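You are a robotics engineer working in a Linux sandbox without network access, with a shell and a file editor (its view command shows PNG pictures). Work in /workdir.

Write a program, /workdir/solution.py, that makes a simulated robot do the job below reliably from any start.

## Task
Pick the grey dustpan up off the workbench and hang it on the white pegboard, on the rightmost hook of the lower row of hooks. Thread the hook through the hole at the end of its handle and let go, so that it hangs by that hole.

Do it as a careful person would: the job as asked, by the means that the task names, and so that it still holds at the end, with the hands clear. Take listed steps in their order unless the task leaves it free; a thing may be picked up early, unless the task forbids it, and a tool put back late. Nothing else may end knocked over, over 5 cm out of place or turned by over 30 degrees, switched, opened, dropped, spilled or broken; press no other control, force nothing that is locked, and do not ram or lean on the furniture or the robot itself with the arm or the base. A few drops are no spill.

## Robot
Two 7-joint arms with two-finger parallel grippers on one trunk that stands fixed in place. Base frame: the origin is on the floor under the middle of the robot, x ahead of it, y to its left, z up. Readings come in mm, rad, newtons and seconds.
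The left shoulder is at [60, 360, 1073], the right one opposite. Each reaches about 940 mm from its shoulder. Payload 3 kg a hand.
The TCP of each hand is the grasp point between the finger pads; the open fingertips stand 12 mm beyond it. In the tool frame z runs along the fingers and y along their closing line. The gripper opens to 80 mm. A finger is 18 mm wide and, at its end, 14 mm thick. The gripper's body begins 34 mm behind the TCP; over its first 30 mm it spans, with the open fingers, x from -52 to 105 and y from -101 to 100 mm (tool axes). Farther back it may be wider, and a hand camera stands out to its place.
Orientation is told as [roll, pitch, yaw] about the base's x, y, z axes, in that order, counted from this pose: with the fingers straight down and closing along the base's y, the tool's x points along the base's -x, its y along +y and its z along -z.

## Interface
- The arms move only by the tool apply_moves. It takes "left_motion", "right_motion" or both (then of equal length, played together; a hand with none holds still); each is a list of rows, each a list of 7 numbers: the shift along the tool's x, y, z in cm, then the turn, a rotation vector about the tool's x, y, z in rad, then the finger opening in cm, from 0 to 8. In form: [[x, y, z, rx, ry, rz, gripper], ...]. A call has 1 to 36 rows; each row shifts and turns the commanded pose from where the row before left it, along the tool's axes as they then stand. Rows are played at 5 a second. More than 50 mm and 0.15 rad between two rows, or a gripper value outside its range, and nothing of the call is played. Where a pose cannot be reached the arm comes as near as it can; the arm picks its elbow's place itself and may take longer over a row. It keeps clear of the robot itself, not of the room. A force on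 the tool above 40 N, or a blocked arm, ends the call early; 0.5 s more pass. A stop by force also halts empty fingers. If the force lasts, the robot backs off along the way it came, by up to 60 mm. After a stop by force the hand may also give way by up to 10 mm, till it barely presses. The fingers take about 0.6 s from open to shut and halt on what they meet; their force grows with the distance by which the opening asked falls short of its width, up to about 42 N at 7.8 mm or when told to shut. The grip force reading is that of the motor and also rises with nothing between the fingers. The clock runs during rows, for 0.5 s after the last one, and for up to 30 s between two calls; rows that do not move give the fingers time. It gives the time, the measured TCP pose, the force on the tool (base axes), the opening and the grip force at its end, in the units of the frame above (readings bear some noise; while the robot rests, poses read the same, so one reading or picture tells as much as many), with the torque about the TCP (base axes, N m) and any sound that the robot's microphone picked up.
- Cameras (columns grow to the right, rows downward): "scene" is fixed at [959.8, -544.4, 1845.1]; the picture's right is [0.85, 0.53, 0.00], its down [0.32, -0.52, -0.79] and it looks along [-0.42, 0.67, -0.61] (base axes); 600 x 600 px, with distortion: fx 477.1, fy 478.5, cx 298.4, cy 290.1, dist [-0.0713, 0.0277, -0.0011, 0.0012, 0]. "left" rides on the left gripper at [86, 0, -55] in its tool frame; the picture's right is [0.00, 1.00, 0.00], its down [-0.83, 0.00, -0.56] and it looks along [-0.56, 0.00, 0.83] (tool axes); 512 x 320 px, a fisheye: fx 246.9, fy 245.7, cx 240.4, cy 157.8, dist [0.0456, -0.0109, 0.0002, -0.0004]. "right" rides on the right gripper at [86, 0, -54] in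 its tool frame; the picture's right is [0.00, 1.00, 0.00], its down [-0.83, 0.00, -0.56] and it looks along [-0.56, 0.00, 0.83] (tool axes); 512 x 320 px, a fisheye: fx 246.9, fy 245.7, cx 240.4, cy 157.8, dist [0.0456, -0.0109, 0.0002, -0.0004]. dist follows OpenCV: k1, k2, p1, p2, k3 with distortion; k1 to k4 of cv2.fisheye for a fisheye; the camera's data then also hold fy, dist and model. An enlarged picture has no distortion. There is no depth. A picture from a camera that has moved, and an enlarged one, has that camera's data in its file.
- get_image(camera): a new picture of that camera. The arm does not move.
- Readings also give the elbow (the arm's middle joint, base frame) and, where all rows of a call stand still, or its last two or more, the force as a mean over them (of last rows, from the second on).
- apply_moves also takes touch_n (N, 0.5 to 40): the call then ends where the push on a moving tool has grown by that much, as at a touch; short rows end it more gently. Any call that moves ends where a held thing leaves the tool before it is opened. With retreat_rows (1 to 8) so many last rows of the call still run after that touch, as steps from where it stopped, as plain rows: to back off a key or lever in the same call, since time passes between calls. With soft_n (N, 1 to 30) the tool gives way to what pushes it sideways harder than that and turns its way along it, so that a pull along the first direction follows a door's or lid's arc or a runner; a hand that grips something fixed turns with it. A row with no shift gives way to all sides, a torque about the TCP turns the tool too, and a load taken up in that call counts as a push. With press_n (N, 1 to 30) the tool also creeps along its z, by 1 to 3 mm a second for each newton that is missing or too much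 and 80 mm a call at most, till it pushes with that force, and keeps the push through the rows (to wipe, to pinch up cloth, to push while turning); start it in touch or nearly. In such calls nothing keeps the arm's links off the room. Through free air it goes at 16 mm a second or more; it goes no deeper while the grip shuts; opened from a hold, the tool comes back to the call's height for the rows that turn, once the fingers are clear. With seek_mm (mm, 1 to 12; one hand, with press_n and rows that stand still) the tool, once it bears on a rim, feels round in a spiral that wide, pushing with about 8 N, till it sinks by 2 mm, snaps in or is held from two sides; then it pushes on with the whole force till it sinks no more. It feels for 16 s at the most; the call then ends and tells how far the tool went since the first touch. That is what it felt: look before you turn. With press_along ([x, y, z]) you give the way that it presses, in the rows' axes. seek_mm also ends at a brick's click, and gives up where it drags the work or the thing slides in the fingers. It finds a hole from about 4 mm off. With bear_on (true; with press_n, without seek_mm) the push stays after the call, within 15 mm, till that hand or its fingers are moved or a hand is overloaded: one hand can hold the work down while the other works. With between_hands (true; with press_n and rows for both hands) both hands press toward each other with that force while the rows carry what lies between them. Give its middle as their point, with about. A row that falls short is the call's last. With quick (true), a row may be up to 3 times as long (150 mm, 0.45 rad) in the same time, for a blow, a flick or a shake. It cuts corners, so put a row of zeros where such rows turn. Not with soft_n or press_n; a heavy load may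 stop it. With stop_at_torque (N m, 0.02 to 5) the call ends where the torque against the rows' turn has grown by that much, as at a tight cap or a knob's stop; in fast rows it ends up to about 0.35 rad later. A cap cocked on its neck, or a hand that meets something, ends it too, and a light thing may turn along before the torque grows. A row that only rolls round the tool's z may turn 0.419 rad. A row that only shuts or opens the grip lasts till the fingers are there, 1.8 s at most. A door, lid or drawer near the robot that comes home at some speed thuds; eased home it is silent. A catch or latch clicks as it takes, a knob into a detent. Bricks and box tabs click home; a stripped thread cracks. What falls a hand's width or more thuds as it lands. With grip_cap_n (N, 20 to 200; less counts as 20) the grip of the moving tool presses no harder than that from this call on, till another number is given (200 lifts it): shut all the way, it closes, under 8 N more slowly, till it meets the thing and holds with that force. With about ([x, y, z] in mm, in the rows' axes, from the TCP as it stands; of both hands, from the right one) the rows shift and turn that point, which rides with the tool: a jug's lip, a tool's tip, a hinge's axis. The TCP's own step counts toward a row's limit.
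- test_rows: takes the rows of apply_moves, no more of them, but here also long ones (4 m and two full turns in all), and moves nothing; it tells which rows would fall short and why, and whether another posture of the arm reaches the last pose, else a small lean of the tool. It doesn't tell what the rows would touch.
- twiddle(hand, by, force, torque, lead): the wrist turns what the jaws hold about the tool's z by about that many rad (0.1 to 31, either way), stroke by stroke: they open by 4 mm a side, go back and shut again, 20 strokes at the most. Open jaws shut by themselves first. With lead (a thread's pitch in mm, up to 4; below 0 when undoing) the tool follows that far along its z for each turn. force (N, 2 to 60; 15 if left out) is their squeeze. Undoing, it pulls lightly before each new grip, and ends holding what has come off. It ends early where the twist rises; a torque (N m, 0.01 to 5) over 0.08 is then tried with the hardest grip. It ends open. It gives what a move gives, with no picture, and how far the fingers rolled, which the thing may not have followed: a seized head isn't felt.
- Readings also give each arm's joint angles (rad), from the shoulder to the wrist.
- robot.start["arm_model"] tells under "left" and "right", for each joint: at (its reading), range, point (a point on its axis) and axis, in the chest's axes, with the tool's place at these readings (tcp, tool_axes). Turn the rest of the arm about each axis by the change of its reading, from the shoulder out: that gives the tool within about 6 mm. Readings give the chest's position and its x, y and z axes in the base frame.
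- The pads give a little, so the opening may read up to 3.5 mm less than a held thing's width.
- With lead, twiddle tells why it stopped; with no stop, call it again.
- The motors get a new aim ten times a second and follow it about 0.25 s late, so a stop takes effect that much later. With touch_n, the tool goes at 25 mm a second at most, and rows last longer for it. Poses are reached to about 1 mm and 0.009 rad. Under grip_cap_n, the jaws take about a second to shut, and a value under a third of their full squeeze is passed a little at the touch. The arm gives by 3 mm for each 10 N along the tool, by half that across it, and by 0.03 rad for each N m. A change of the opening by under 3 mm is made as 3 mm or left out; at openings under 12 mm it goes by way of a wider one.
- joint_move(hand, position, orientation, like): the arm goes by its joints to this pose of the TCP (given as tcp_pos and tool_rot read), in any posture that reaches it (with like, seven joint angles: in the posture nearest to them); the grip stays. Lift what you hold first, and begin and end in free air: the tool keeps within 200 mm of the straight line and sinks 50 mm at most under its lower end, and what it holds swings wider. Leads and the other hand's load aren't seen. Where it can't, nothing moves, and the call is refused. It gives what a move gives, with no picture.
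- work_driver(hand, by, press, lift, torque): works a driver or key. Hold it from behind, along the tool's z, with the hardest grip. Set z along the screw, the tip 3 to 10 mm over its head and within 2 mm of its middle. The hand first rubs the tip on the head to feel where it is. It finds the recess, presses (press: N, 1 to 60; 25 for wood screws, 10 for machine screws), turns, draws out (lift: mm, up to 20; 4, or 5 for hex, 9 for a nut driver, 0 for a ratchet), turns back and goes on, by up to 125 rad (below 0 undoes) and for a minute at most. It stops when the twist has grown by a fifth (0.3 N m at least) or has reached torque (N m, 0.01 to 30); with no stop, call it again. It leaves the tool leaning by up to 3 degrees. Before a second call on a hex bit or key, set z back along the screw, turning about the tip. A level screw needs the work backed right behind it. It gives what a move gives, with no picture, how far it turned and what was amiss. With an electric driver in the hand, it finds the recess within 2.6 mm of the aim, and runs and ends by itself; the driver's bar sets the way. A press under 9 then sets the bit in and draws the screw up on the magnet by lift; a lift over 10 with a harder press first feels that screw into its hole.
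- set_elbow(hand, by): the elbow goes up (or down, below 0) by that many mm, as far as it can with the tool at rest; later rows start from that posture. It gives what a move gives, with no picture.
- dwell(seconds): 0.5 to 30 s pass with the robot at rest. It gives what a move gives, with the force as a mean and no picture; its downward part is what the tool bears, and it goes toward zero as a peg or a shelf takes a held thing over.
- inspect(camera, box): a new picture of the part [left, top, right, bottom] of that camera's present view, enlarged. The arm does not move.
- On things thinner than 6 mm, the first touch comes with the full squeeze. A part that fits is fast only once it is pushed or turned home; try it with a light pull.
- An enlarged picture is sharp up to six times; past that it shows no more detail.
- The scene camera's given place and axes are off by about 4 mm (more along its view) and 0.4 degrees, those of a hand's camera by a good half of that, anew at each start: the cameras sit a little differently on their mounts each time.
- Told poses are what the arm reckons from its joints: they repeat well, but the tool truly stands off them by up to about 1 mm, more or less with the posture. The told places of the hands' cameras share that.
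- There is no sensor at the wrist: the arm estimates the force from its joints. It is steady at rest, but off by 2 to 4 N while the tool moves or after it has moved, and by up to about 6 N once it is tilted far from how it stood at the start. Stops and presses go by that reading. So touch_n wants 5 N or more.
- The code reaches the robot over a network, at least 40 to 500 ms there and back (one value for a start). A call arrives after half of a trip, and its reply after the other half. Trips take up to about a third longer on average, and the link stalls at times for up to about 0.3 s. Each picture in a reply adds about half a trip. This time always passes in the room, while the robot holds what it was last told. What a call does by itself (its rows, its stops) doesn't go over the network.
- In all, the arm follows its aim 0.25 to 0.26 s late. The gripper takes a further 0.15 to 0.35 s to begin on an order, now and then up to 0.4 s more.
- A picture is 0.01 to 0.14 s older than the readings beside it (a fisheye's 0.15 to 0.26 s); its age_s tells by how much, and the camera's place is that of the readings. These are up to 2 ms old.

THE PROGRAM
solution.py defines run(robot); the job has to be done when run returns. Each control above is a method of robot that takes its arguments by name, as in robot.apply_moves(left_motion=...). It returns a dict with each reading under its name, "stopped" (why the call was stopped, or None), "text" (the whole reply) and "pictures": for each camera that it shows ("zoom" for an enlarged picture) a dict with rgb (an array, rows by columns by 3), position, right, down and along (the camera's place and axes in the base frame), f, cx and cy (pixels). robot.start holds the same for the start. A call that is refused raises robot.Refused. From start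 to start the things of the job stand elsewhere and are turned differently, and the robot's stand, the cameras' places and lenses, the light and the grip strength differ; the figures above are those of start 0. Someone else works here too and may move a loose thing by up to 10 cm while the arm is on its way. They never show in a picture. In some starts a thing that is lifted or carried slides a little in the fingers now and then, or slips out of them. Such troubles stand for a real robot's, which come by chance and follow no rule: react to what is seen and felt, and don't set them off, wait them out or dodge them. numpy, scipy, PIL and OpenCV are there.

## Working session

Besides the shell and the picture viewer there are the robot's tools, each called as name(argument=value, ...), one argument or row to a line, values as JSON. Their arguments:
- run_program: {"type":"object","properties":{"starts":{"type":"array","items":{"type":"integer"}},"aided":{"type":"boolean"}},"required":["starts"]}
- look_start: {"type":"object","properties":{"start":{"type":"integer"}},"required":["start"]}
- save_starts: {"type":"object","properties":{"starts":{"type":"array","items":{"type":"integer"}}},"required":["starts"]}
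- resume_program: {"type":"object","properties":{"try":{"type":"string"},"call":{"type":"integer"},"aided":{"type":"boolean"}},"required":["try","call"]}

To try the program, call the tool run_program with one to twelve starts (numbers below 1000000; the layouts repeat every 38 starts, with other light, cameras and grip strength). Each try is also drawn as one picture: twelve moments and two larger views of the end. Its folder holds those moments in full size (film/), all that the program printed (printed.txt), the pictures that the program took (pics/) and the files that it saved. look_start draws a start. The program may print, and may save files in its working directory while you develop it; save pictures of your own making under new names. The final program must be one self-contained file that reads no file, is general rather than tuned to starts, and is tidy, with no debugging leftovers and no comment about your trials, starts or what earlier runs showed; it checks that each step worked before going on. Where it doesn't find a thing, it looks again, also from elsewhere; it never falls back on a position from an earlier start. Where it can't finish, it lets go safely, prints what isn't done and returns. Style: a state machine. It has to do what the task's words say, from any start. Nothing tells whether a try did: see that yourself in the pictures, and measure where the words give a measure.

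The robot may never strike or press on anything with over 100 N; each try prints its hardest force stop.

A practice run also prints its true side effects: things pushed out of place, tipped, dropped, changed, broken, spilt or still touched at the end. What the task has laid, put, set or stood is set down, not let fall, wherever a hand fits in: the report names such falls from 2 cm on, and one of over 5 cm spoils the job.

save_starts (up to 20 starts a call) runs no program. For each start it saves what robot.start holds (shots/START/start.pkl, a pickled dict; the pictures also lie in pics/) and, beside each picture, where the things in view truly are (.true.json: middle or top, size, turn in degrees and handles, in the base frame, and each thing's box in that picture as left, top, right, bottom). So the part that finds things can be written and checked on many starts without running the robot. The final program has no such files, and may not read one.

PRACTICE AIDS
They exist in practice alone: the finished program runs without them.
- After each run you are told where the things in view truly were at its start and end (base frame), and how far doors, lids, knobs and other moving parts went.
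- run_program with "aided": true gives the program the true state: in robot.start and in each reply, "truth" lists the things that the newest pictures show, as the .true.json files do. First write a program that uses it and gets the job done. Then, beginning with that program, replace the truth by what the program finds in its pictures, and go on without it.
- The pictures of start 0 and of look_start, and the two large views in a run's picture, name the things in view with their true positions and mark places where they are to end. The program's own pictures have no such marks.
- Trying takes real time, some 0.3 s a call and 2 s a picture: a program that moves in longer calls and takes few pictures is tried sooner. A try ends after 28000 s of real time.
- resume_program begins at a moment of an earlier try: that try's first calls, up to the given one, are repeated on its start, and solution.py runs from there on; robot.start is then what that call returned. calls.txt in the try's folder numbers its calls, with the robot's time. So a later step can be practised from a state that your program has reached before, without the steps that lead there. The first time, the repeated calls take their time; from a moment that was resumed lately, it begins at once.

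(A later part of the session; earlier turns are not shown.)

```bash
cd /workdir; cat src/80_job.py
```

```text
# ------------------------------------------------------------------ the job

MOST_VISITS = 12
PARKING = {"left": pose(FINGERS_DOWN, (330, 400, 1450)), "right": pose(FINGERS_DOWN, (330, -440, 1450))}

# Where to look for the board (hand, heading in degrees), for its hooks (camera's place in the board
# frame), at the hook (bearing and elevation in degrees) and for the dustpan (x, y on the bench).
GLANCES = [("left", 15), ("left", 55), ("left", -25), ("right", 0), ("right", -45), ("left", 90)]
STATIONS = [(-205, -383, 182), (-290, -350, 215), (-150, -330, 230), (-230, -440, 150)]
BEARINGS = [(-40, 20), (-10, 55), (35, 25), (20, 45), (-30, 40), (25, 5), (-25, 5)]
LOOKOUTS = [(480, 0), (400, -330), (480, 300), (680, -250), (720, 100)]
FARTHEST_LOOKOUT = 780.0

HOOK_MIDDLE = np.array([-11.0, 30, 3])
ROUND_THE_HOOK = lattice([-45, 25], [-25, HOOK_OUT], [-20, 32])
ROUND_THE_HOLE = lattice([20, -40], [-30, 30], [0])
ROUND_THE_HANDLE = lattice([25, -130], [-20, 20], [0])


class Job:
    """The state machine. Each state does one step, checks it and returns the next state."""

    def __init__(self, robot):
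        self.rig = Rig(robot)
        self.room = Room(self.rig)
        self.visits = Counter()
        self.hanger = self.pick = self.held = self.swing = None
        self.trail = []
        self.misses = 0
        self.trouble = ""

    def run(self):
        state = self.survey
        while state:
            self.visits[state] += 1
            if self.visits[state] > MOST_VISITS:
                state = self.give_up
            print("==", state.__name__, self.rig.reading["time_s"])  # DEV
            try:
                state = state()
            except Setback as setback:
                self.trouble = str(setback)
                print(f"{state.__name__}: {setback}")
                state = self.after_setback(state, setback)

    def after_setback(self, state, setback):
        """The state to go on with when this one has not worked."""
        if isinstance(setback, Dropped):
            return self.let_go if self.trail else self.recover
        if self.rig.holder:
            return self.back_out if self.trail else self.put_back
        return {self.measure_hook: self.choose_hook, self.plan: self.seek_pan, self.reach: self.seek_pan,
                self.grasp: self.recover}.get(state, state)

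    def nth(self, state, choices):
        """Another of the choices for each visit to a state."""
        return choices[(self.visits[state] - 1) % len(choices)]

    # -------------------------------------------------------------- shared steps

    def travel(self, hand, target, goals=None):
        """Takes the empty hand through free air to the target, in one of the goal postures if any are given."""
        rig = self.rig
        space = self.room.space(hand, rig.width(hand))
        choices = space.best_postures(target, rig.joints(hand)) if goals is None else goals
        for _ in range(3):
            if rig.swing(hand, self.route(space, hand, choices), target):
                return
            if goals is None and gap(rig.tool(hand), target)[0] < 5:
                return
        raise Setback(f"the {hand} arm was stopped on its way")

    def route(self, space, hand, goals):
        for goal in goals[:3]:
            path = space.route(self.rig.joints(hand), goal)
            if path is not None:
                return path
        raise Setback(f"the {hand} arm found no free way")

    def transport(self, target, goals):
        """Carries the dustpan through free air, leg by leg. False if it shifted in the fingers on the way."""
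        rig, hand, held = self.rig, self.hanger, self.held
        space = self.room.space(hand, rig.width(hand), held)
        postures = space.along(self.route(space, hand, goals)[None], 6)[0, 1:]
        print("transport", space.clearance(postures).round(), space.tipping(postures).round())  # DEV
        poses = np.array([*space.arm.tools(postures[:-1]), target])
        for leg in np.array_split(np.arange(len(poses)), 4):
            if not rig.convey(hand, postures[leg], poses[leg]):
                return False
            self.sight_held()
            distance, angle = gap(held, self.held)
            if distance > 8 or angle > 5 * DEG:
                return False
        return True

    def park(self, hand):
        if gap(self.rig.aim[hand], PARKING[hand])[0] > 20:
            self.travel(hand, PARKING[hand])

    def study_bench(self, views):
        """Finds the drill that the arms must keep clear of, and the dustpan. False if that is not in view."""
        room = self.room
        if room.drill is None:
            room.drill = find_drill(views)
        pan = find_pan(views)
        if pan is not None:
            room.pan = pan
            room.bench_views.extend(views)
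        return pan is not None

    def study_board(self, views):
        """Finds the board with its lower right corner, and gives its size."""
        found = find_board(views)
        if found is None:
            raise Setback("the pegboard is not in view")
        board, *size = found
        past_edges = apply(board, [(70, 0, 150), (-100, 0, -50)])
        if not np.any([view.shows(past_edges) for view in views], 0).all():
            raise Setback("the pegboard's lower right corner is not in view")
        self.room.board = board
        return size

    def sight_lying(self, hand):
        """Looks at the handle from close by, and gives how far the dustpan is from where it was."""
        room = self.room
        pan = sight_pan(room.pan, self.rig.close_up(hand, apply(room.pan, ROUND_THE_HANDLE)))
        if pan is None:
            raise Setback("the dustpan is no longer where it was")
        self.rig.rebase(hand)
        moved, room.pan = gap(room.pan, pan), pan
        print("moved", moved)  # DEV
        return moved

    def sight_held(self):
        """Looks how the dustpan sits in the fingers, and gives the enlarged picture."""
        rig, hand = self.rig, self.hanger
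        for _ in range(3):
            views = rig.close_up(hand, apply(rig.tool(hand) @ self.held, ROUND_THE_HOLE))
            held = fit_held_pan(self.held, rig.tool(hand), views)
            if held is not None:
                moved, self.held = gap(self.held, held)[0], held
                print("  grip", inverse(held)[:3, 3], "lean", lean_of(inverse(held)) / DEG, "hole", apply(inverse(self.room.hook) @ rig.tool(hand), held[:3, 3]), "F", rig.force(hand) @ self.room.hook[:3, :3], "lag", (apply(rig.tool(hand), held[:3, 3]) - apply(rig.aim[hand], held[:3, 3])) @ self.room.hook[:3, :3])  # DEV
                if moved < 8:
                    return views[-1]
        raise Setback("the handle's hole is not in view")

    def at_hook(self):
        """The held dustpan in the hook frame."""
        return inverse(self.room.hook) @ self.rig.tool(self.hanger) @ self.held

    def ease(self, pans, step):
        """Takes the held dustpan gently through these poses in the hook frame, noting the way back."""
        rig, hand = self.rig, self.hanger
        targets = self.room.hook @ np.reshape(pans, (-1, 4, 4)) @ inverse(self.held)
        self.trail.extend(targets)
        if not rig.glide(hand, targets, step, step / 75, touch_n=15):
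            del self.trail[np.argmin([gap(way, rig.tool(hand))[0] for way in self.trail]) + 1:]
            raise Setback("the dustpan met something at the hook")

    def release(self, hand):
        """Opens the fingers round the handle of the lying dustpan and raises them."""
        self.rig.open_to(hand, width_in(self.pick.grip) + PLAY)
        self.rig.glide(hand, above(self.rig.aim[hand]), 20, touch_n=15)

    # -------------------------------------------------------------- states: finding the hook

    def survey(self):
        """Looks for the things on the bench in the first pictures."""
        pictures = self.rig.robot.start["pictures"]
        self.study_bench([self.rig.view(camera, pictures[camera]) for camera in ("scene", *HANDS)])
        return self.seek_board

    def seek_board(self):
        """Turns a hand's camera up and finds the pegboard."""
        rig = self.rig
        hand, heading = self.nth(self.seek_board, GLANCES)
        raised = turn(Z, heading * DEG) @ turn(Y, -45 * DEG) @ pose(FINGERS_DOWN)
        rig.glide(hand, pose(raised[:3, :3], rig.aim[hand][:3, 3]), 30, 0.12)
        views = rig.panorama(hand)
        if self.room.drill is None:
            self.room.drill = find_drill(views)
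        self.study_board(views)
        return self.get_ready

    def get_ready(self):
        """Chooses the hand nearer to the board, clears the other and feels how hard the fingers grip."""
        rig, corner = self.rig, self.room.board[:3, 3]
        self.hanger = min(HANDS, key=lambda hand: np.linalg.norm(rig.arms[hand].shoulder - corner))
        self.park(other(self.hanger))
        self.room.lever = LEVER_PER_NEWTON * FULL_PER_EMPTY_GRIP * rig.squeeze(self.hanger)
        print("lever", self.room.lever, self.hanger)  # DEV
        rig.open_to(self.hanger, 80)
        return self.choose_hook

    def choose_hook(self):
        """Looks at the whole board from the front and picks the rightmost hook of the lower row."""
        room, views = self.room, []
        eye = apply(room.board, self.nth(self.choose_hook, STATIONS))
        for elevation in (-5 * DEG, 28 * DEG):
            ahead = room.board[:3, :3] @ (0, np.cos(elevation), np.sin(elevation))
            self.travel(self.hanger, looking_at(eye + ahead, eye, -Z))
            views += self.rig.panorama(self.hanger)
        size = self.study_board(views)
        prongs = find_prongs(room.board, size, views)
        print("prongs", size, prongs.round().tolist())  # DEV
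        bend = last_of_lowest_row(prongs)
        if bend is None:
            raise Setback("no row of hooks is in view")
        room.hook = room.board @ shift(*bend)
        return self.measure_hook

    def measure_hook(self):
        """Fixes the hook's place from three close views."""
        rig, room, hand = self.rig, self.room, self.hanger
        space, views = room.space(hand, rig.width(hand)), []
        rig.mount_error[hand] = np.eye(4)
        for bearing, elevation in BEARINGS:
            facing = room.hook @ shift(*HOOK_MIDDLE) @ turn(Z, bearing * DEG) @ turn(X, -elevation * DEG)
            targets = [looking_at(facing[:3, 3], apply(facing, -distance * Y), Z) for distance in (175, 195, 215)]
            target = next((target for target in targets if len(space.best_postures(target, rig.joints(hand)))), None)
            if target is not None:
                print("bearing", bearing, elevation, gap(target @ HAND_EYE, facing)[0])  # DEV
                self.travel(hand, target)
                views.append(rig.close_up(hand, apply(room.hook, ROUND_THE_HOOK))[-1])
            if len(views) == 3:
                break
        found = fit_hook(room.hook, views) if len(views) > 1 else None
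        if found is None:
            raise Setback("the hook does not show clearly from close by")
        room.hook, rig.mount_error[hand] = found
        room.board = room.hook @ shift(*apply(inverse(room.hook), room.board[:3, 3]) * (1, 0, 1) + HOOK_OUT * Y)
        print("hook at", room.hook[:3, 3], rotvec(room.hook[:3, :3]) / DEG)  # DEV
        return self.seek_pan if room.pan is None else self.plan

    # -------------------------------------------------------------- states: taking the dustpan

    def seek_pan(self):
        """Looks for the dustpan anew, and from another lookout each time that it does not show."""
        rig, room = self.rig, self.room
        spots = LOOKOUTS if room.pan is None else [apply(room.pan, -PAN_MIDDLE)[:2], *LOOKOUTS]
        self.misses += 1
        if self.misses > 1:
            spot = np.array([*spots[(self.misses - 2) % len(spots)], BENCH_TOP])
            hand = self.hanger
            if np.linalg.norm(spot - rig.arms[hand].shoulder) > FARTHEST_LOOKOUT:
                hand = other(hand)
            self.park(other(hand))
            self.travel(hand, *room.lookout(hand, spot))
        rig.rest(0.5)
        if not self.study_bench([rig.picture(camera) for camera in ("scene", *HANDS)]):
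            raise Setback("the dustpan is not in view on the bench")
        self.misses = 0
        return self.plan

    def plan(self):
        """Chooses how to take the dustpan, or how to slide it first."""
        picks = [self.room.plan_pick(self.hanger)]
        if not picks[0] or picks[0].margin < ENOUGH and self.visits[self.slide] < 2:
            picks.append(self.room.plan_slide(self.hanger))
        picks = [pick for pick in picks if pick and pick.margin > 0]
        if not picks:
            self.room.blocked.clear()
            raise Setback("the handle is out of reach")
        self.pick = max(picks, key=lambda pick: pick.margin)
        return self.reach

    def reach(self):
        """Brings the hand over the handle and makes sure that the dustpan is still there."""
        hand = self.pick.hand
        self.park(other(hand))
        self.rig.open_to(hand, 80)
        self.travel(hand, above(self.room.pan @ self.pick.grip)[-1], self.pick.postures)
        distance, angle = self.sight_lying(hand)
        return self.plan if distance > 15 or angle > 5 * DEG else self.grasp

    def grasp(self):
        """Feels down to the handle and shuts the fingers on it."""
        rig, room, hand, grip = self.rig, self.room, self.pick.hand, self.pick.grip
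        rig.open_to(hand, width_in(grip) + PLAY)
        if rig.glide(hand, above(room.pan @ grip, [32]), 15, touch_n=12):
            self.sight_lying(hand)
            rig.glide(hand, above(room.pan @ grip, [28, 0]), 8, touch_n=12)
        if gap(rig.tool(hand), room.pan @ grip)[0] > SHALLOWEST:
            room.blocked.append((room.pan @ grip)[:3, 3])
            raise Setback("the hand met something on its way to the handle")
        rig.squeeze(hand)
        if abs(rig.width(hand) - width_in(grip)) > 5:
            raise Setback("the fingers did not close on the handle")
        rig.holder, self.held = hand, inverse(rig.aim[hand]) @ room.pan
        return self.lift if self.pick.lifts else self.slide

    def slide(self):
        """Slides the dustpan on the bench to where the hanging hand can take it."""
        rig, room, hand = self.rig, self.room, self.pick.hand
        rig.glide(hand, room.pan @ self.pick.way @ inverse(self.held), 10, 0.05, touch_n=12)
        room.pan = rig.tool(hand) @ self.held
        self.release(hand)
        return self.seek_pan

    def lift(self):
        """Raises the dustpan and looks how it sits in the fingers."""
        if not self.rig.glide(self.hanger, self.room.pan @ self.pick.way @ inverse(self.held), 15, 0.05):
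            raise Setback("the dustpan met something as it rose")
        self.sight_held()
        return self.carry

    def carry(self):
        """Takes the dustpan to just before the hook."""
        room, hand, grip = self.room, self.hanger, inverse(self.held)
        goals, margins = room.hanging_postures(hand, grip)
        if not hangable(grip) or not (margins > 0).any():
            raise Setback("the dustpan cannot be hung as it sits in the fingers")
        worth = (margins - 2 * np.linalg.norm(goals - self.rig.joints(hand), axis=1)
                 - 2 * self.rig.arms[hand].awkwardness(goals))
        print("hang margins", margins.max(), margins[worth.argmax()], goals[worth.argmax()])  # DEV
        best = goals[np.argsort(-worth)[:(margins > 0).sum()]]
        return self.align if self.transport(room.hook @ arrival(grip, room.lever) @ grip, best) else self.carry

    # -------------------------------------------------------------- states: hanging it

    def align(self):
        """Lines the hole up with the hook's tip, looking at the tip through the hole."""
        rig, room, hand = self.rig, self.room, self.hanger
        self.swing = entry_swing(inverse(self.held), room.lever)
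        print("swing", self.swing / DEG)  # DEV
        rig.rebase(hand)
        self.trail = [rig.aim[hand]]
        for height, reach in ((21, 5), (14, 2.5), (14, 2.5)):
            self.ease(in_line_with_tip(height, self.swing, self.held), 10)
            zoom = self.sight_held()
            rig.rebase(hand)
            hook = sight_hook(room.hook, zoom, rig.tool(hand) @ self.held, reach)
            if hook is not None:
                print("  hook moved", apply(inverse(room.hook), hook[:3, 3]))  # DEV
                moved, room.hook = gap(room.hook, hook)[0], hook
                if height < 20 and moved < 1:
                    break
        if not hangable(inverse(self.held)):
            raise Setback("the dustpan has tipped too far in the fingers")
        return self.insert

    def insert(self):
        """Lowers the hole over the tip."""
        way = [over_tip(height, self.swing) for height in (12, 6, 0, -5)]
        self.ease(way, 3)
        self.sight_held()
        if gap(self.at_hook(), way[-1])[0] > 3.5:
            raise Setback("the hook's tip did not enter the hole")
        return self.thread

    def thread(self):
        """Swings the dustpan down round the bend, until the hole is on the level part of the wire."""
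        self.ease(threading(self.swing)[1:], 3)
        self.sight_held()
        if not on_wire(self.at_hook()[:3, 3], 4):
            raise Setback("the hole did not get round the hook's bend")
        return self.let_go

    def let_go(self):
        """Opens the fingers and draws the hand away."""
        rig, hand = self.rig, self.hanger
        self.trail = []
        for opening in (28, 50):
            rig.open_to(hand, opening)
        back = rig.aim[hand] @ shift(0, 0, -50)
        rig.glide(hand, back, 10, touch_n=15)
        rig.glide(hand, pose(pos=-100 * self.room.hook[:3, 1]) @ rig.aim[hand], 20)
        rig.rest(2)
        return self.check

    def check(self):
        """Looks whether the dustpan hangs by its hole, from other sides too if need be."""
        rig, room, hand = self.rig, self.room, self.hanger
        for bearing in (None, -20, 25):
            if bearing is not None:
                eye = apply(room.hook @ turn(Z, bearing * DEG), (0, -330, 30))
                self.travel(hand, looking_at(apply(room.hook, -60 * Z), eye, Z))
            pan = fit_hanging_pan(room.hook, rig.close_up(hand, apply(room.hook, lattice([-60, 60], [0], [30, -130]))))
            if pan is not None:
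                room.pan = pan
                return self.finish
        print("check: the dustpan does not hang on the hook")
        return self.seek_pan

    def finish(self):
        """Takes the hand well clear."""
        try:
            self.park(self.hanger)
        except Setback as setback:
            print(f"finish: {setback}")
        print("Done: the dustpan hangs by its hole on the rightmost hook of the lower row.")

    # -------------------------------------------------------------- states: after a setback

    def recover(self):
        """Opens the empty hand and raises it."""
        self.release(self.pick.hand)
        self.rig.open_to(self.pick.hand, 80)
        self.rig.rest(1)
        return self.seek_pan

    def back_out(self):
        """Goes back off the hook the way it came. Every third time it lays the dustpan down to grip it anew."""
        self.rig.glide(self.hanger, self.trail[::-1], 4, 0.05)
        self.trail = []
        self.sight_held()
        return self.align if hangable(inverse(self.held)) and self.visits[self.back_out] % 3 else self.put_back

    def put_back(self):
        """Lays the dustpan down where it was taken from."""
        rig, hand = self.rig, self.hanger
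        try:
            self.sight_held()
        except Dropped:
            raise
        except Setback:
            self.held = inverse(TIPPED_GRIP)
        way, goals = self.room.lowering(self.pick, inverse(self.held))
        distances = [gap(step, rig.tool(hand))[0] for step in way]
        if min(distances) < 80:
            way = way[np.argmin(distances):]
        elif not self.transport(way[0], goals):
            return self.put_back
        if not rig.glide(hand, way, 10, 0.05, touch_n=25) and gap(rig.tool(hand), way[-1])[0] > 12:
            raise Setback("the dustpan met something on its way down")
        self.release(hand)
        return self.seek_pan

    def give_up(self):
        """Sets down what is held, and says what is not done."""
        for _ in range(4):
            try:
                if self.trail:
                    self.back_out()
                if self.rig.holder:
                    self.put_back()
            except Setback as setback:
                print(f"give_up: {setback}")
        print(f"Not done: the dustpan is not hung on its hook, as {self.trouble or 'the steps did not hold'}.")


def run(robot):
    np.set_printoptions(precision=2, suppress=True, linewidth=170)  # DEV
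    Job(robot).run()
```

```bash
cd /workdir; cat src/10_geometry.py src/20_shapes.py src/30_arm.py; cat dev/env.py dev/t27.py dev/t28.py
```

```text
"""Hangs the grey dustpan by the hole in its handle on the rightmost hook of the pegboard's lower row.

The job is a state machine (class Job):

    survey -> seek_board -> get_ready -> choose_hook -> measure_hook
           -> plan -> reach -> grasp -> lift -> carry
           -> align -> insert -> thread -> let_go -> check -> finish

A dustpan that lies badly for the hanging hand is first slid to a better place (slide). After a setback the
robot looks again (seek_pan), lets go and draws back (recover), backs off the hook (back_out) or lays the
dustpan down (put_back). If a state keeps failing, it lays the dustpan down and says so (give_up).

Things are found by fitting their outlines to the pictures. Only their shapes are built in, not their places.
Lengths are in mm and angles in rad. A pose is a 4 x 4 matrix.
"""

import copy
from collections import Counter, namedtuple
from functools import cached_property

import cv2
import numpy as np
from scipy import ndimage, optimize, spatial
from scipy.sparse.csgraph import dijkstra
from scipy.spatial.transform import Rotation

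X, Y, Z = np.eye(3)
DEG = np.pi / 180
HANDS = ("left", "right")


# ------------------------------------------------------------------ geometry

def unit(v):
    v = np.asarray(v, float)
    return v / np.maximum(np.linalg.norm(v, axis=-1, keepdims=True), 1e-12)


def pose(rot=None, pos=None):
    m = np.eye(4)
    if rot is not None:
        m[:3, :3] = rot
    if pos is not None:
        m[:3, 3] = pos
    return m


def shift(x, y, z):
    return pose(pos=(x, y, z))


def turn(axis, angle):
    return pose(Rotation.from_rotvec(np.asarray(axis, float) * angle).as_matrix())


def inverse(m):
    return pose(m[:3, :3].T, -m[:3, :3].T @ m[:3, 3])


def apply(m, points):
    return np.asarray(points, float) @ m[:3, :3].T + m[:3, 3]


def rotvec(rot):
    return Rotation.from_matrix(rot).as_rotvec()


def orthonormal(rot):
    u, _, vt = np.linalg.svd(rot)
    return u @ vt


def gap(a, b):
    """The distance and the angle between two poses."""
    return np.linalg.norm(a[:3, 3] - b[:3, 3]), np.linalg.norm(rotvec(a[:3, :3].T @ b[:3, :3]))


def between(a, b, step, angle):
    """Poses along the straight way from a (left out) to b, at most so far apart."""
    dist, ang = gap(a, b)
    count = max(1, int(np.ceil(max(dist / step, ang / angle) - 1e-6)))
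    part = np.arange(1, count + 1)[:, None] / count
    out = np.tile(np.eye(4), (count, 1, 1))
    out[:, :3, :3] = a[:3, :3] @ Rotation.from_rotvec(part * rotvec(a[:3, :3].T @ b[:3, :3])).as_matrix()
    out[:, :3, 3] = a[:3, 3] + part * (b[:3, 3] - a[:3, 3])
    return out


def lattice(xs, ys, zs):
    """Every point with one of these x, y and z."""
    return np.stack(np.meshgrid(xs, ys, zs, indexing="ij"), -1).reshape(-1, 3).astype(float)


def balls(points, radius):
    """Rows of centre and radius."""
    points = np.asarray(points, float).reshape(-1, 3)
    return np.c_[points, np.full(len(points), float(radius))]


def box_distance(points, boxes):
    """Signed distance from points to the nearest of the boxes (x0, x1, y0, y1, z0, z1)."""
    nearest = np.full(points.shape[:-1], np.inf, np.float32)
    points = points.astype(np.float32)
    for box in boxes:
        d = [np.maximum(box[2 * i] - points[..., i], points[..., i] - box[2 * i + 1]) for i in range(3)]
        outside = np.sqrt(sum(np.maximum(e, 0) ** 2 for e in d))
        nearest = np.minimum(nearest, outside + np.minimum(np.maximum(np.maximum(d[0], d[1]), d[2]), 0))
    return nearest


# ------------------------------------------------------------------ shapes of the things

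BENCH_TOP = 880.0

# Dustpan frame: origin in the middle of the hole, x toward the handle's end, z along the hole,
# on the open side.
PAN_FLOOR = -52.0
PAN_BACK, PAN_LIP, PAN_HALF, PAN_RIM = -111.7, -326.6, 121.0, -2.0
PAN_RUBBER = -282.3
PAN_MIDDLE = np.array([160.0, 0, 0])
PAN_WEIGHT = np.array([-193.0, 0, -36])
HANDLE_SLOPE = 0.093
HANDLE_WIDTH, HANDLE_HEIGHT = 22.0, 20.0
HOLE, HOLE_DEPTH = 4.1, 10.2
PAN_BALLS = np.vstack([
    balls(lattice(np.linspace(-140, -240, 4), np.linspace(-98, 98, 7), [-27]), 28),
    balls(lattice([-275, -315], np.linspace(-110, 110, 9), [-42]), 15),
    balls([(x, 0, x * HANDLE_SLOPE) for x in (3, -17, -37)], 12)])
PAN_BOXES = [(PAN_LIP, PAN_BACK, -PAN_HALF, PAN_HALF, PAN_FLOOR, PAN_RIM), (PAN_BACK, 16, -11, 11, -22, 10)]

# Board and hook frames: x to the right, y into the wall, z up. The hook's origin is the bend of its
# right prong.
WIRE = 2.4
PRONG_GAP = 22.0
TIP_LENGTH, TIP_RISE = 20.1, 65.5 * DEG
TIP = TIP_LENGTH * np.array([0, -np.cos(TIP_RISE), np.sin(TIP_RISE)])
ROOT = np.array([0, 79.0, -5.0])
HOOK_OUT = 84.0

# Board frame: the wall, the space far to the left that is not looked at, and what stands out of the board.
WALL_BOXES = [(-3000, 3000, -3, 400, -1500, 1500), (-3000, -875, -2000, 400, -1500, 1500)]
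HOOKS_BOX = (-875, 0, -HOOK_OUT - 14, 0, 60, 900)

# Hook frame: the shelf and the hooks to its left, and the hooks above it.
NEIGHBOUR_BOXES = [(-800, -104, -14, HOOK_OUT, -215, 60), (-800, 60, -14, HOOK_OUT, 180, 600)]

# Drill frame: origin on the bench under the spindle, y from the drill's front toward its column.
# Its green foot and head, its bulky grey parts, and the room that its slim parts take.
DRILL_GREEN = [(-108, 108, -110, 196, 0, 40), (-48, 48, -47, 192, 275, 410)]
DRILL_GREY = [(-100, 100, -101, 102, 40, 49), (-52, 52, -48, 276, 412, 468), (-50, 50, 188, 282, 275, 412)]
DRILL_BOXES = DRILL_GREEN + DRILL_GREY + [
    (-100, 100, 76, 102, 49, 96), (-26, 26, 120, 172, 35, 275), (-20, 20, -20, 20, 115, 275),
    (-20, 20, 130, 180, 468, 492), (-40, -5, -64, -46, 300, 340), (48, 95, -10, 62, 315, 400),
    (65, 105, -62, 10, 375, 450), (70, 112, -122, -55, 435, 500)]

# Base frame: the robot's own stand, and the space behind and beside it that it has no view of.
STAND_BOXES = [(-200, 200, -520, 520, 0, 745), (-200, 10, -110, 110, 745, 1550)]
UNSEEN_BOXES = [(-2000, -330, -2000, 2000, 0, 3000), (-2000, 2000, -2000, -760, 0, 3000)]


def grip_on_handle(along, lean, roll=0.0):
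    """The tool in the dustpan frame: across the handle, camera over the hole, leaning to the pan."""
    return shift(along, 0, along * HANDLE_SLOPE - 1) @ turn(X, roll) @ turn(Y, -lean) @ pose(np.diag([1.0, -1.0, -1.0]))


def width_in(grip):
    """How far apart the fingers stand when they hold the handle so."""
    return np.abs(grip[1:3, 1]) @ (HANDLE_WIDTH, HANDLE_HEIGHT)


def lean_of(grip):
    """How far the tool leans toward the tray in this grip."""
    return np.arctan2(grip[0, 2], -grip[2, 2])


# The dustpan pivots in the fingers where its weight acts on a longer lever than this, for each newton of grip.
LEVER_PER_NEWTON = 4.0


def least_tilt(grip, lever):
    """How far the dustpan has to hang down from level for its weight to act on no more than this lever."""
    back, _, down = grip[:3, 3] - PAN_WEIGHT
    return max(np.arccos(min(lever / np.hypot(back, down), 1)) - np.arctan2(down, back), 0.0)


def on_lip(tilt):
    """The dustpan, from where it lies, with its handle raised round its lip."""
    lip = shift(PAN_LIP, 0, PAN_FLOOR)
    return lip @ turn(Y, -tilt) @ inverse(lip)


def raising(tilt):
    """Poses of the dustpan, from where it lies: the handle goes up, then all of it rises."""
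    arc = [on_lip(angle) for angle in np.linspace(0, tilt, 2 + int(tilt / 0.15))[1:]]
    return arc + [shift(0, 0, height) @ arc[-1] for height in (30, 60)]


# The dustpan is turned aside on the hook so that its tray passes the end of the shelf.
ASIDE = 12 * DEG
SQUARE_TO_TIP = 90 * DEG - TIP_RISE
MOST_SWING = 15 * DEG

# The way of the hole round the bend: swing in degrees, y and z from the bend.
ROUND_THE_BEND = np.array([(0, -4.4, 9.0), (8, -2.7, 6.3), (14, -1.7, 4.8), (22, -0.6, 3.6), (31, 1.3, 2.2),
                           (39, 3.2, 1.2), (47, 5.5, 0.5), (53, 10.0, 0.0), (54, 14.0, -0.1)])


def on_hook(place, swing, aside=ASIDE):
    """The dustpan in the hook frame: hole at place, swung down from being square to the tip."""
    return pose(pos=place) @ turn(X, SQUARE_TO_TIP + swing) @ turn(Z, 90 * DEG + aside)


def before_hook(swing):
    return on_hook(TIP + (0, -60, 45), swing)


def over_tip(height, swing):
    """The hole's middle so high over the tip, with the wire's line centred in the part that it meets."""
    met = np.clip(HOLE_DEPTH / 2 - height, 0, HOLE_DEPTH)
    below = (HOLE_DEPTH - met) / 2
    return on_hook(TIP + (height - below) * unit(TIP), swing) @ shift(0, 0, below)


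def threading(swing):
    """Poses of the dustpan in the hook frame that take its hole from the tip round the bend."""
    return [on_hook((0, y, z), max(angle * DEG, swing)) for angle, y, z in ROUND_THE_BEND]


def on_wire(hole, within):
    """Whether a place in the hook frame lies on the level part of the right prong."""
    return 2 < hole[1] < HOOK_OUT and np.linalg.norm(np.cross(hole, unit(ROOT))) < within


# ------------------------------------------------------------------ the arms

FINGERS_DOWN = np.diag([-1.0, 1.0, -1.0])

# Balls that cover each link, from the shoulder, with all joints at zero: (link, centre, radius).
LINK_BALLS = [
    (0, (0, 0, -180), 68), (0, (0, 0, -100), 68), (0, (0, -55, 0), 64), (1, (0, 55, 0), 64),
    (1, (0, 20, 85), 62), (1, (0, 0, 160), 60), (2, (0, 0, 235), 60), (2, (45, 35, 285), 60),
    (2, (82, 55, 316), 58), (3, (82, -50, 316), 58), (3, (45, -30, 360), 60), (3, (0, 0, 415), 60),
    (4, (0, 0, 480), 58), (4, (0, 45, 545), 46), (4, (0, 80, 610), 40), (4, (0, 72, 700), 60),
    (5, (0, 0, 700), 54), (5, (-45, 0, 690), 54), (5, (-88, 0, 672), 54), (5, (-88, 0, 730), 52),
    (6, (-88, 0, 780), 50)]
LINK_OF_BALL = np.array([b[0] for b in LINK_BALLS])

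# The gripper's body and its camera, in the tool frame.
HAND_BALLS = np.vstack([
    balls(lattice([-10, 10], np.linspace(-91, 91, 13), [-44]), 12),
    balls(lattice([0], np.linspace(-80, 80, 9), [-66, -88]), 25),
    balls(lattice([-38], [-7, 7], [-54, -70]), 16),
    balls([(0, -72, -112), (-35, 35, -122), (-50, 64, -118), (50, 0, -85)], 26),
    balls([(90, 0, -66)], 30)])


def finger_balls(opening):
    tips = lattice([-3, 3], [opening / 2 + 7], [-6, 5])
    roots = lattice([0], [opening / 2 + 15], [-24])
    one = np.vstack([balls(tips, 8), balls(roots, 14)])
    return np.vstack([one, one * (1, -1, 1, 1)])


class Arm:
    """Kinematics of one arm, for many postures at once."""

    def __init__(self, start, hand):
        model = start["arm_model"][hand]
        chest = pose(np.array(start["chest axes"]).T, start["chest position"])
        self.limits = np.array(model["range"])
        self.points = apply(chest, model["point"])
        self.axes = unit(model["axis"]) @ chest[:3, :3].T
        self.tool = chest @ pose(orthonormal(np.array(model["tool_axes"]).T), model["tcp"])
        links = self.links(-np.array([model["at"]]))[0]
        self.points = np.array([apply(m, p) for m, p in zip(links, self.points)])
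        self.axes = np.einsum("jab,jb->ja", links[:, :3, :3], self.axes)
        self.tool = links[6] @ self.tool
        self.shoulder = self.points[0]
        self.balls = np.array([(*(self.shoulder + centre), radius) for _, centre, radius in LINK_BALLS])

    def links(self, q):
        """How each link has moved from its place at zero, for each row of q."""
        cross = np.cross(np.eye(3), self.axes[:, None])
        moves = np.tile(np.eye(4), q.shape + (1, 1))
        q = q[..., None, None]
        moves[..., :3, :3] += np.sin(q) * cross + (1 - np.cos(q)) * (cross @ cross)
        moves[..., :3, 3] = self.points - np.einsum("njab,jb->nja", moves[..., :3, :3], self.points)
        for j in range(1, 7):
            moves[:, j] = moves[:, j - 1] @ moves[:, j]
        return moves

    def tools(self, q):
        return self.links(q)[:, 6] @ self.tool

    def solve(self, q, targets, rounds=4):
        """The postures reached from q by least joint motion, and whether they meet the targets."""
        q = np.array(q, float)
        for left in range(rounds, -1, -1):
            links = self.links(q)
            tool = links[:, 6] @ self.tool
            error = np.c_[(targets[:, :3, 3] - tool[:, :3, 3]) / 300,
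                          rotvec(targets[:, :3, :3] @ tool[:, :3, :3].transpose(0, 2, 1))]
            met = np.abs(error).max(1) < 3e-3
            if not left or met.all():
                return q, met
            axes = np.einsum("njab,jb->nja", links[..., :3, :3], self.axes)
            points = np.einsum("njab,jb->nja", links[..., :3, :3], self.points) + links[..., :3, 3]
            jac = np.concatenate([np.cross(axes, tool[:, None, :3, 3] - points) / 300, axes], 2)
            gram = jac.transpose(0, 2, 1) @ jac + 1e-3 * np.eye(6)
            step = (jac @ np.linalg.solve(gram, error[..., None]))[..., 0]
            step *= np.minimum(1, 0.35 / np.maximum(np.abs(step).max(1, keepdims=True), 1e-9))
            q = np.clip(q + step, self.limits[:, 0], self.limits[:, 1])

    def slack(self, q):
        """How far the nearest joint is from its stop."""
        return np.minimum(q - self.limits[:, 0], self.limits[:, 1] - q).min(-1)

    def awkwardness(self, q):
        """A cost for being near a stop, folded up tightly or much twisted."""
        excess = np.maximum(q[..., 1:5] - (1.8, 1.8, 2.5, 2.0), 0) + np.maximum((-0.8, -1.8, 0, -2.0) - q[..., 1:5], 0)
        return excess @ (3, 2, 3, 2) + 10 * np.maximum(0.3 - self.slack(q), 0)

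    def shape(self, q, in_tool):
        """The balls of the links, then those given in the tool frame, and the tool's poses."""
        links = self.links(np.atleast_2d(q))
        tool = links[:, 6] @ self.tool
        own = links[:, LINK_OF_BALL]
        centres = np.concatenate([
            np.einsum("nkab,kb->nka", own[..., :3, :3], self.balls[:, :3]) + own[..., :3, 3],
            in_tool[:, :3] @ tool[:, :3, :3].transpose(0, 2, 1) + tool[:, None, :3, 3]], 1)
        return centres, np.r_[self.balls[:, 3], in_tool[:, 3]], tool

import glob,sys,pickle,json,time
_src=''.join(open(f).read() for f in sorted(glob.glob('/workdir/src/*.py')))
exec(compile(_src,'/workdir/solution_all.py','exec'))
sys.path.insert(0,'/workdir/dev')
import lib
np.set_printoptions(precision=2,suppress=True,linewidth=170)
def true_frames(s,T=None):
    T=T or lib.truth(s); o,B=lib.roomframe(T); room=pose(B.T,o)
    hook=room@shift(11,-26.7,1401); drill=room@shift(432,-319,880)
    d=T['dustpan']; c=np.array(d['centre']); pan=pose(pos=(c[0],c[1],932))@turn(Z,d['yaw']*DEG+np.pi)@shift(155.5,0,0)
    return hook,drill,pan,room
def V(path): return View(lib.loadpic(path))
def show(items,cols,w,out='/workdir/dev/a.jpg'):
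    I=[]
    for it in items:
        v=it[0]; k=w/v.size[0]; im=cv2.resize(np.clip(v.rgb[...,::-1],0,255).astype(np.uint8),None,fx=k,fy=k,interpolation=cv2.INTER_AREA if k<1 else cv2.INTER_CUBIC)
        for e in it[1:]:
            if isinstance(e,str): cv2.putText(im,e,(3,14),0,.5,(0,255,255),1); continue
            if isinstance(e,tuple):
                m,n,s=drawn(e[0],v,e[1]); P=m[s]; col=e[2] if len(e)>2 else (0,0,255)
            else: P=e; col=(0,255,0)
            for p in P:
                if np.abs(p).max()<5000: cv2.circle(im,tuple(int(x) for x in((p+.5)*k-.5)*16),18,col,-1,cv2.LINE_AA,4)
        I.append(im)
    rows=[]
    for k in range(0,len(I),cols):
        r=I[k:k+cols]; h=max(i.shape[0] for i in r); r=np.hstack([np.pad(i,((0,h-i.shape[0]),(0,0),(0,0))) for i in r]); rows.append(np.pad(r,((0,0),(0,cols*w-r.shape[1]),(0,0))))
    cv2.imwrite(out,np.vstack(rows),[1,88])
def zooms(run): return sorted(glob.glob(f'/workdir/runs/{run}/pics/*_zoom.png'))
def start_views(s):
    st=lib.start(s); cov={}
    for h in HANDS:
        c,r,_=Arm(st,h).shape(np.array(st[h+'_joint angles']),np.vstack([HAND_BALLS[:-1],finger_balls(80)])); cov[h]=np.c_[c[0],r]
    cov=np.vstack(list(cov.values()))
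    return [View(st['pictures'][c],cov) for c in('scene','left','right')]
def err(a,b):
    r=inverse(a)@b; return np.r_[r[:3,3],np.degrees(np.arctan2(r[1,0],r[0,0]))]
from env import *
import io,contextlib,types
from multiprocessing import Pool
cv2.setNumThreads(1)
def mk(s,F):
    st=lib.start(s); rig=Rig(types.SimpleNamespace(start=st)); R=Room(rig); R.hook,R.drill,R.pan,_=true_frames(s); R.pan=R.pan@shift(1.5,0,0); R.board=R.hook@shift(75,83,-292); R.lever=4*F
    R.bench_views=[rig.view(c,st['pictures'][c]) for c in('scene',*HANDS)]
    return R,min(HANDS,key=lambda h:np.linalg.norm(rig.arms[h].shoulder-R.hook[:3,3]))
def f(a):
    s,F=a; R,hand=mk(s,F)
    with contextlib.redirect_stdout(io.StringIO()) as b:
        t=time.time(); p=R.plan_pick(hand); t1=time.time()
        if p is None or p.margin<8:
            sl=R.plan_slide(hand)
            if sl: R.pan=R.pan@sl.way[-1]; R.plan_pick(hand)
    import re
    return f'{s} F{F} {t1-t:.0f}s {time.time()-t1:.0f}s '+re.sub(r'(\.\d)\d+',r'\1',re.sub(r'np.float\d+|array|[\n(),\[\]]',' ',b.getvalue())).replace('   ',' ').replace('  ',' ').replace('  ',' ')
if __name__=='__main__':
  with Pool(2) as P:
    for l in P.imap(f,[(int(s),F) for s in sys.argv[1:] for F in(20,36)]): print(l)
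# offline: carry routes
from t27 import *
def f(a):
    s,F=a; R,hand=mk(s,F); rig=R.rig
    rig.reading=dict(rig.reading); o=other(hand)
    sp=R.space(o,80,None,("arm",)); rig.reading[o+'_joint angles']=sp.best_postures(PARKING[o],rig.joints(o))[0]
    T=rig.arms[o].tools(rig.joints(o)[None])[0]; rig.reading[o+'_tcp_pos']=T[:3,3]; rig.reading[o+'_tool_rot']=[0,0,0]
    with contextlib.redirect_stdout(io.StringIO()) as b: p=R.plan_pick(hand)
    if p is None: return f'{s} none'
    q,met=rig.arms[hand].solve(p.postures,(R.pan@p.grip)[None],20); q,_=R.carrying_margin(hand,q,R.pan@p.way,p.grip)
    goals,m=R.hanging_postures(hand,p.grip); worth=m-2*np.linalg.norm(goals-q,axis=1)-2*rig.arms[hand].awkwardness(goals)
    sp=R.space(hand,22,inverse(p.grip)); t=time.time()
    for k,g in enumerate(goals[np.argsort(-worth)[:3]]):
        path=sp.route(q[0],g)
        if path is not None: break
    else: return f'{s} F{F} no route {q} {g}'
    P=sp.along(path[None],6)[0]; T=sp.arm.tools(P)
    return f'{s} F{F} lean {lean_of(p.grip)/DEG:.0f} m {p.margin:.0f} k{k} {time.time()-t:.1f}s len {np.linalg.norm(np.diff(T[:,:3,3],axis=0),axis=1).sum():.0f} dq {np.abs(np.diff(P,axis=0)).sum(0).round(1)} tip {sp.tipping(P).max():.1f} slack {sp.arm.slack(P).min():.2f} cl {sp.clearance(P)[::2].round().astype(int)}'
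if __name__=='__main__':
  with Pool(2) as P:
    for l in P.imap(f,[(int(s),F) for s in sys.argv[1:] for F in(20,36)]): print(l)
```

```bash
cd /workdir; ls runs | tail -15; cut -c1-400 runs/035_start112/log.txt | head -70; echo; cut -c1-300 runs/035_start55/log.txt | head -50
```

```text
030_start78
030_start81
030_start88
035_start100
035_start112
035_start150
035_start46
035_start55
035_start62
035_start64
035_start66
035_start70
035_start74
035_start84
035_start93
== survey 0.0
drill 0.79
[ [0.64 0.51 0.44] [0.26 0.32 0.32] [0.38 0.18 0.26] [0.27 0.46 0.17] [0.3 0.2 0.17] ]
propped [0.62 0.53 0.45] 0.00 2.27 0.01 [0.31 0.52]
== seek_board 0.0
== get_ready 7.7
squeeze 0.0 28.0 [-0.2 -0.2 1.6]
lever 142.24 right
== choose_hook 16.4
prongs [ 897.14 532.02 ] [[-555.0 -84.0 289.0] [-95.0 -84.0 291.0] [-88.0 -84.0 482.0] [-73.0 -84.0 291.0]]
== measure_hook 25.6
bearing -40 20 214.99
bearing -10 55 174.99
bearing 35 25 194.99
hook [0.71 0.59 0.7 ] [-2.28 3.16 2.75 0. 1.08 -1.29 3.72 -0. 0. -0. 0.03 0.17 0.03 0.07 -0.06 0.17 -0.09 -0.11 -0.2 ]
hook at [ 791.28 -79.42 1401.92] [ 0. 0. -89.97]
== plan 60.5
pick -17.38 1.43 -75.0 4.0 4.0 15.04 [ 0.8 -1.27 -0.62 2.91 -0.91 1.56 -1.28] [ 0.76 0.19 -0.34 1.1 -0.15 1.36 -2.92]
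slide 840 18.18 'right' 5.98 [[ 0.98 0. -0.17 -60. ] [ 0. -1. 0. 0. ] [ -0.17 0. -0.98 -6.58]] [-11.34 102.33 0. ] [ 0. 0. -33.15] 
== reach 60.5
lying [0.65 0.81] 0.69
moved 12.59 0.00 
== grasp 87.2
lying [0.49 0.69] 0.67
moved 1.99 0.00 
squeeze 22.1 36.8 [-0.3 -0.2 1.2]
== slide 98.6
stopped: stopped in row 12 right hand : the force on the tool changed by as much as was asked; the commanded pose now lies on the row's line as far along as the tool got 20.87 0.16
stopped: stopped in row 1 right hand : the force on the tool changed by as much as was asked; the commanded pose now lies on the row's line as far along as the tool got 89.56 0.01
== seek_pan 104.7
[ [0.54 0.79 0.53] [0.29 0.41 0.18] [0.23 0.26 0.35] [0.41 0.31 0.26] ]
propped [0.55 0.48 0.48] -0.35 73.11 0.21 [12.47 0.15]
== plan 105.7
slide 14342 25.0 'left' 5.45 [[ -0.98 -0. 0.17 -30. ] [ 0.07 0.91 0.42 0. ] [ -0.16 0.42 -0.89 -3.79]] [-40.22 59.86 0. ] [ 0. 0. -23.68] 
== reach 105.7
reach: the right arm found no free way
== seek_pan 105.7
[ [0.53 0.79 0.54] [0.29 0.4 0.18] [0.4 0.32 0.26] [0.23 0.27 0.36] ]
propped [0.55 0.48 0.5 ] -0.33 73.14 0.21 [12.48 0.14]
== plan 123.3
slide 15285 25.0 'left' 5.61 [[ -0.98 -0. 0.17 -30. ] [ 0.07 0.91 0.42 0. ] [ -0.16 0.42 -0.89 -3.79]] [-50.24 59.8 0. ] [ 0. 0. -28.41] 
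== reach 123.3
reach: the right arm found no free way
== seek_pan 123.3
[ [0.54 0.79 0.54] [0.3 0.4 0.17] [0.24 0.29 0.26] [0.4 0.31 0.25] [0.33 0.52 0.33] ]
propped [0.55 0.47 0.5 ] -0.34 73.17 0.21 [12.48 0.14]
== plan 142.0
slide 15276 25.0 'left' 5.43 [[ -0.98 -0. 0.17 -30. ] [ 0.07 0.91 0.42 0. ] [ -0.16 0.42 -0.89 -3.79]] [-90.22 59.66 0. ] [ 0. 0. -23.68] 
== reach 142.0
reach: the right arm found no free way
== seek_pan 142.0
[ [0.54 0.8 0.55] [0.3 0.4 0.17] [0.23 0.28 0.28] [0.41 0.31 0.26] [0.34 0.53 0.33] ]
propped [0.56 0.48 0.49] -0.35 73.12 0.22 [12.5 0.14]
== plan 160.3
slide 15325 25.0 'left' 5.57 [[ -0.98 -0. 0.17 -30. ] [ 0.07 0.91 0.42 0. ] [ -0.16 0.42 -0.89 -3.79]] [-100.23 59.61 0. ] [ 0. 0. -14.21] 
== reach 160.3
reach: the right arm found no free way
== seek_pan 160.3
[ [0.54 0.79 0.54] [0.3 0.39 0.17] [0.22 0.33 0.31] [0.42 0.31 0.26] [0.33 0.52 0.33] ]
propped [0.56 0.47 0.49] -0.34 73.08 0.21 [12.46 0.16]
== plan 177.6
slide 15272 25.0 'left' 5.47 [[ -0.98 -0. 0.17 -30. ] [ 0.07 0.91 0.42 0. ] [ -0.16 0.42 -0.89 -3.79]] [-70.22 59.74 0. ] [ 0. 0. -23.68] 
== reach 177.6
reach: the right arm found no free way
== seek_pan 177.6
[ [0.54 0.79 0.54] [0.3 0.4 0.17] [0.21 0.32 0.35] [0.41 0.31 0.25] [0.33 0.53 0.33] ]
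propped [0.61 0.54 0.44] -0.27 61.32 0.19 [11.31 0.26]
== plan 196.4
slide 15297 25.0 'left' 5.26 [[ -0.98 -0. 0.17 -30. ] [ 0.07 0.91 0.42 0. ] [ -0.16 0.42 -0.89 -3.79]] [-60.32 79.76 0. ] [ 0. 0. -23.68] 
== reach 196.4

== survey 0.0
drill 0.83
[ [0.42 0.65 0.53] [0.32 0.35 0.23] [0.37 0.32 0.2 ] [0.3 0.42 0.32] [0.23 0.23 0.3 ] ]
propped [0.63 0.42 0.55] 0.00 12.26 0.01 [0.45 0.86]
== seek_board 0.0
== get_ready 7.5
squeeze 0.0 29.1 [-1.1 1.2 -0.4]
lever 147.82 right
== choose_hook 17.4
prongs [ 892.96 508.87 ] [[-762.0 -84.0 280.0] [-548.0 -84.0 287.0] [-327.0 -84.0 290.0] [-250.0 -84.0 470.0] [-87.0 -84.0 291.0] [-65.0 -84.0 291.0]]
== measure_hook 29.5
bearing -40 20 215.00
bearing -10 55 174.99
bearing 35 25 195.00
hook [0.73 0.64 0.69] [ 1.26 -0.45 3.98 -0. -1.02 0.89 0.56 -0. -0. 0. -0.12 -0.01 -0.24 0.11 -0.01 0.02 0.01 0.02 0.22]
hook at [ 841.02 -129.87 1401.76] [ -0. -0. -90.01]
== plan 67.7
pick 3.29 16.77 -75.0 4.0 4.0 0.55 [ 0.73 -1.09 -1.03 2.82 -1. 1.27 -1.51] [ 0.57 0.31 -0.29 0.93 -0.06 1.39 -3.05]
== reach 67.7
reach: the right arm found no free way
== seek_pan 73.1
[ [0.65 0.61 0. ] [0.15 0.24 0. ] ]
propped [0.64 0.6 0. ] -0.01 1.81 0.00 [ 0.35 -0.07]
== plan 76.1
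pick 5.32 18.11 -75.0 4.0 4.0 0.55 [ 0.74 -1.06 -1.04 2.81 -1. 1.25 -1.5 ] [ 0.57 0.31 -0.29 0.93 -0.06 1.39 -3.05]
== reach 76.1
reach: the right arm found no free way
== seek_pan 84.4
[ [0.64 0.6 0. ] [0.19 0.32 0. ] ]
propped [0.64 0.59 0. ] -0.01 2.02 0.00 [ 0.37 -0.15]
== plan 87.9
pick 5.38 18.14 -75.0 4.0 4.0 0.55 [ 0.74 -1.06 -1.04 2.81 -1. 1.25 -1.5 ] [ 0.57 0.31 -0.29 0.93 -0.06 1.39 -3.05]
== reach 87.9
reach: the right arm found no free way
== seek_pan 96.6
[ [0.64 0.61 0. ] [0.16 0.25 0. ] ]
propped [0.64 0.6 0. ] -0.01 2.12 0.00 [ 0.39 -0.1 ]
== plan 99.9
pick 5.34 18.12 -75.0 4.0 4.0 0.55 [ 0.74 -1.06 -1.04 2.81 -1. 1.25 -1.5 ] [ 0.57 0.31 -0.29 0.93 -0.06 1.39 -3.05]
== reach 99.9
reach: the right arm found no free way
== seek_pan 108.4
[ [0.64 0.6 0. ] [0.15 0.25 0. ] ]
propped [0.64 0.59 0. ] -0.01 1.78 0.00 [ 0.32 -0.13]
== plan 111.7
pick 5.34 18.12 -75.0 4.0 4.0 0.55 [ 0.74 -1.06 -1.04 2.81 -1. 1.25 -1.5 ] [ 0.57 0.31 -0.29 0.93 -0.06 1.39 -3.05]
== reach 111.7
reach: the right arm found no free way
== seek_pan 120.4
[ [0.65 0.61 0. ] [0.15 0.25 0. ] ]
```

```bash
cd /workdir; ls runs/035_start112 runs/035_start112/pics runs/035_start112/film | head -120; grep -n "" runs/035_start112/calls.txt | sed -n 55,110p | cut -c1-260
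```

```text
runs/035_start112:
calls.txt
film
film.png
log.txt
pics
printed.txt
solution.py

runs/035_start112/film:
00_0s.png
01_23s.png
02_42s.png
03_68s.png
04_93s.png
05_123s.png
06_142s.png
07_178s.png
08_213s.png
09_241s.png
10_269s.png
11_285s.png

runs/035_start112/pics:
000_left.json
000_left.png
000_right.json
000_right.png
000_scene.json
000_scene.png
004_zoom.json
004_zoom.png
005_zoom.json
005_zoom.png
006_zoom.json
006_zoom.png
017_zoom.json
017_zoom.png
018_zoom.json
018_zoom.png
019_zoom.json
019_zoom.png
024_zoom.json
024_zoom.png
025_zoom.json
025_zoom.png
026_zoom.json
026_zoom.png
038_right.json
038_right.png
039_zoom.json
039_zoom.png
047_right.json
047_right.png
048_zoom.json
048_zoom.png
060_right.json
060_right.png
061_zoom.json
061_zoom.png
078_right.json
078_right.png
079_zoom.json
079_zoom.png
084_right.json
084_right.png
085_zoom.json
085_zoom.png
094_scene.json
094_scene.png
095_left.json
095_left.png
096_right.json
096_right.png
099_scene.json
099_scene.png
100_left.json
100_left.png
101_right.json
101_right.png
104_scene.json
104_scene.png
105_left.json
105_left.png
106_right.json
106_right.png
109_scene.json
109_scene.png
110_left.json
110_left.png
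111_right.json
111_right.png
114_scene.json
114_scene.png
115_left.json
115_left.png
116_right.json
116_right.png
119_scene.json
119_scene.png
120_left.json
120_left.png
121_right.json
121_right.png
124_scene.json
124_scene.png
125_left.json
125_left.png
126_right.json
126_right.png
129_scene.json
129_scene.png
130_left.json
130_left.png
131_right.json
131_right.png
134_scene.json
134_scene.png
135_left.json
135_left.png
55:55 74.3 s joint_move
56:56 75.8 s joint_move
57:57 77.2 s joint_move
58:58 79.4 s joint_move
59:59 80.8 s joint_move
60:60 82.2 s joint_move
61:61 83.9 s joint_move
62:62 86.1 s joint_move
63:63 87.2 s dwell
64:64 87.2 s get_image
65:65 87.3 s inspect
66:66 90.0 s apply_moves
67:67 93.1 s apply_moves
68:68 94.1 s dwell
69:69 94.2 s get_image
70:70 94.2 s inspect
71:71 96.3 s apply_moves
72:72 98.6 s apply_moves
73:73 101.6 s apply_moves
74:74 103.6 s apply_moves
75:75 104.7 s apply_moves
76:76 105.7 s dwell
77:77 105.8 s get_image
78:78 105.9 s get_image
79:79 106.0 s get_image
80:80 123.3 s dwell
81:81 123.3 s get_image
82:82 123.4 s get_image
83:83 123.5 s get_image
84:84 142.0 s dwell
85:85 142.0 s get_image
86:86 142.1 s get_image
87:87 142.2 s get_image
88:88 160.3 s dwell
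89:89 160.4 s get_image
90:90 160.4 s get_image
91:91 160.5 s get_image
92:92 177.6 s dwell
93:93 177.6 s get_image
94:94 177.7 s get_image
95:95 177.8 s get_image
96:96 196.4 s dwell
97:97 196.5 s get_image
98:98 196.6 s get_image
99:99 196.7 s get_image
100:100 212.7 s dwell
101:101 212.8 s get_image
102:102 212.8 s get_image
103:103 212.9 s get_image
104:104 227.2 s dwell
105:105 227.3 s get_image
106:106 227.4 s get_image
107:107 227.4 s get_image
108:108 241.0 s dwell
109:109 241.1 s get_image
110:110 241.2 s get_image
```

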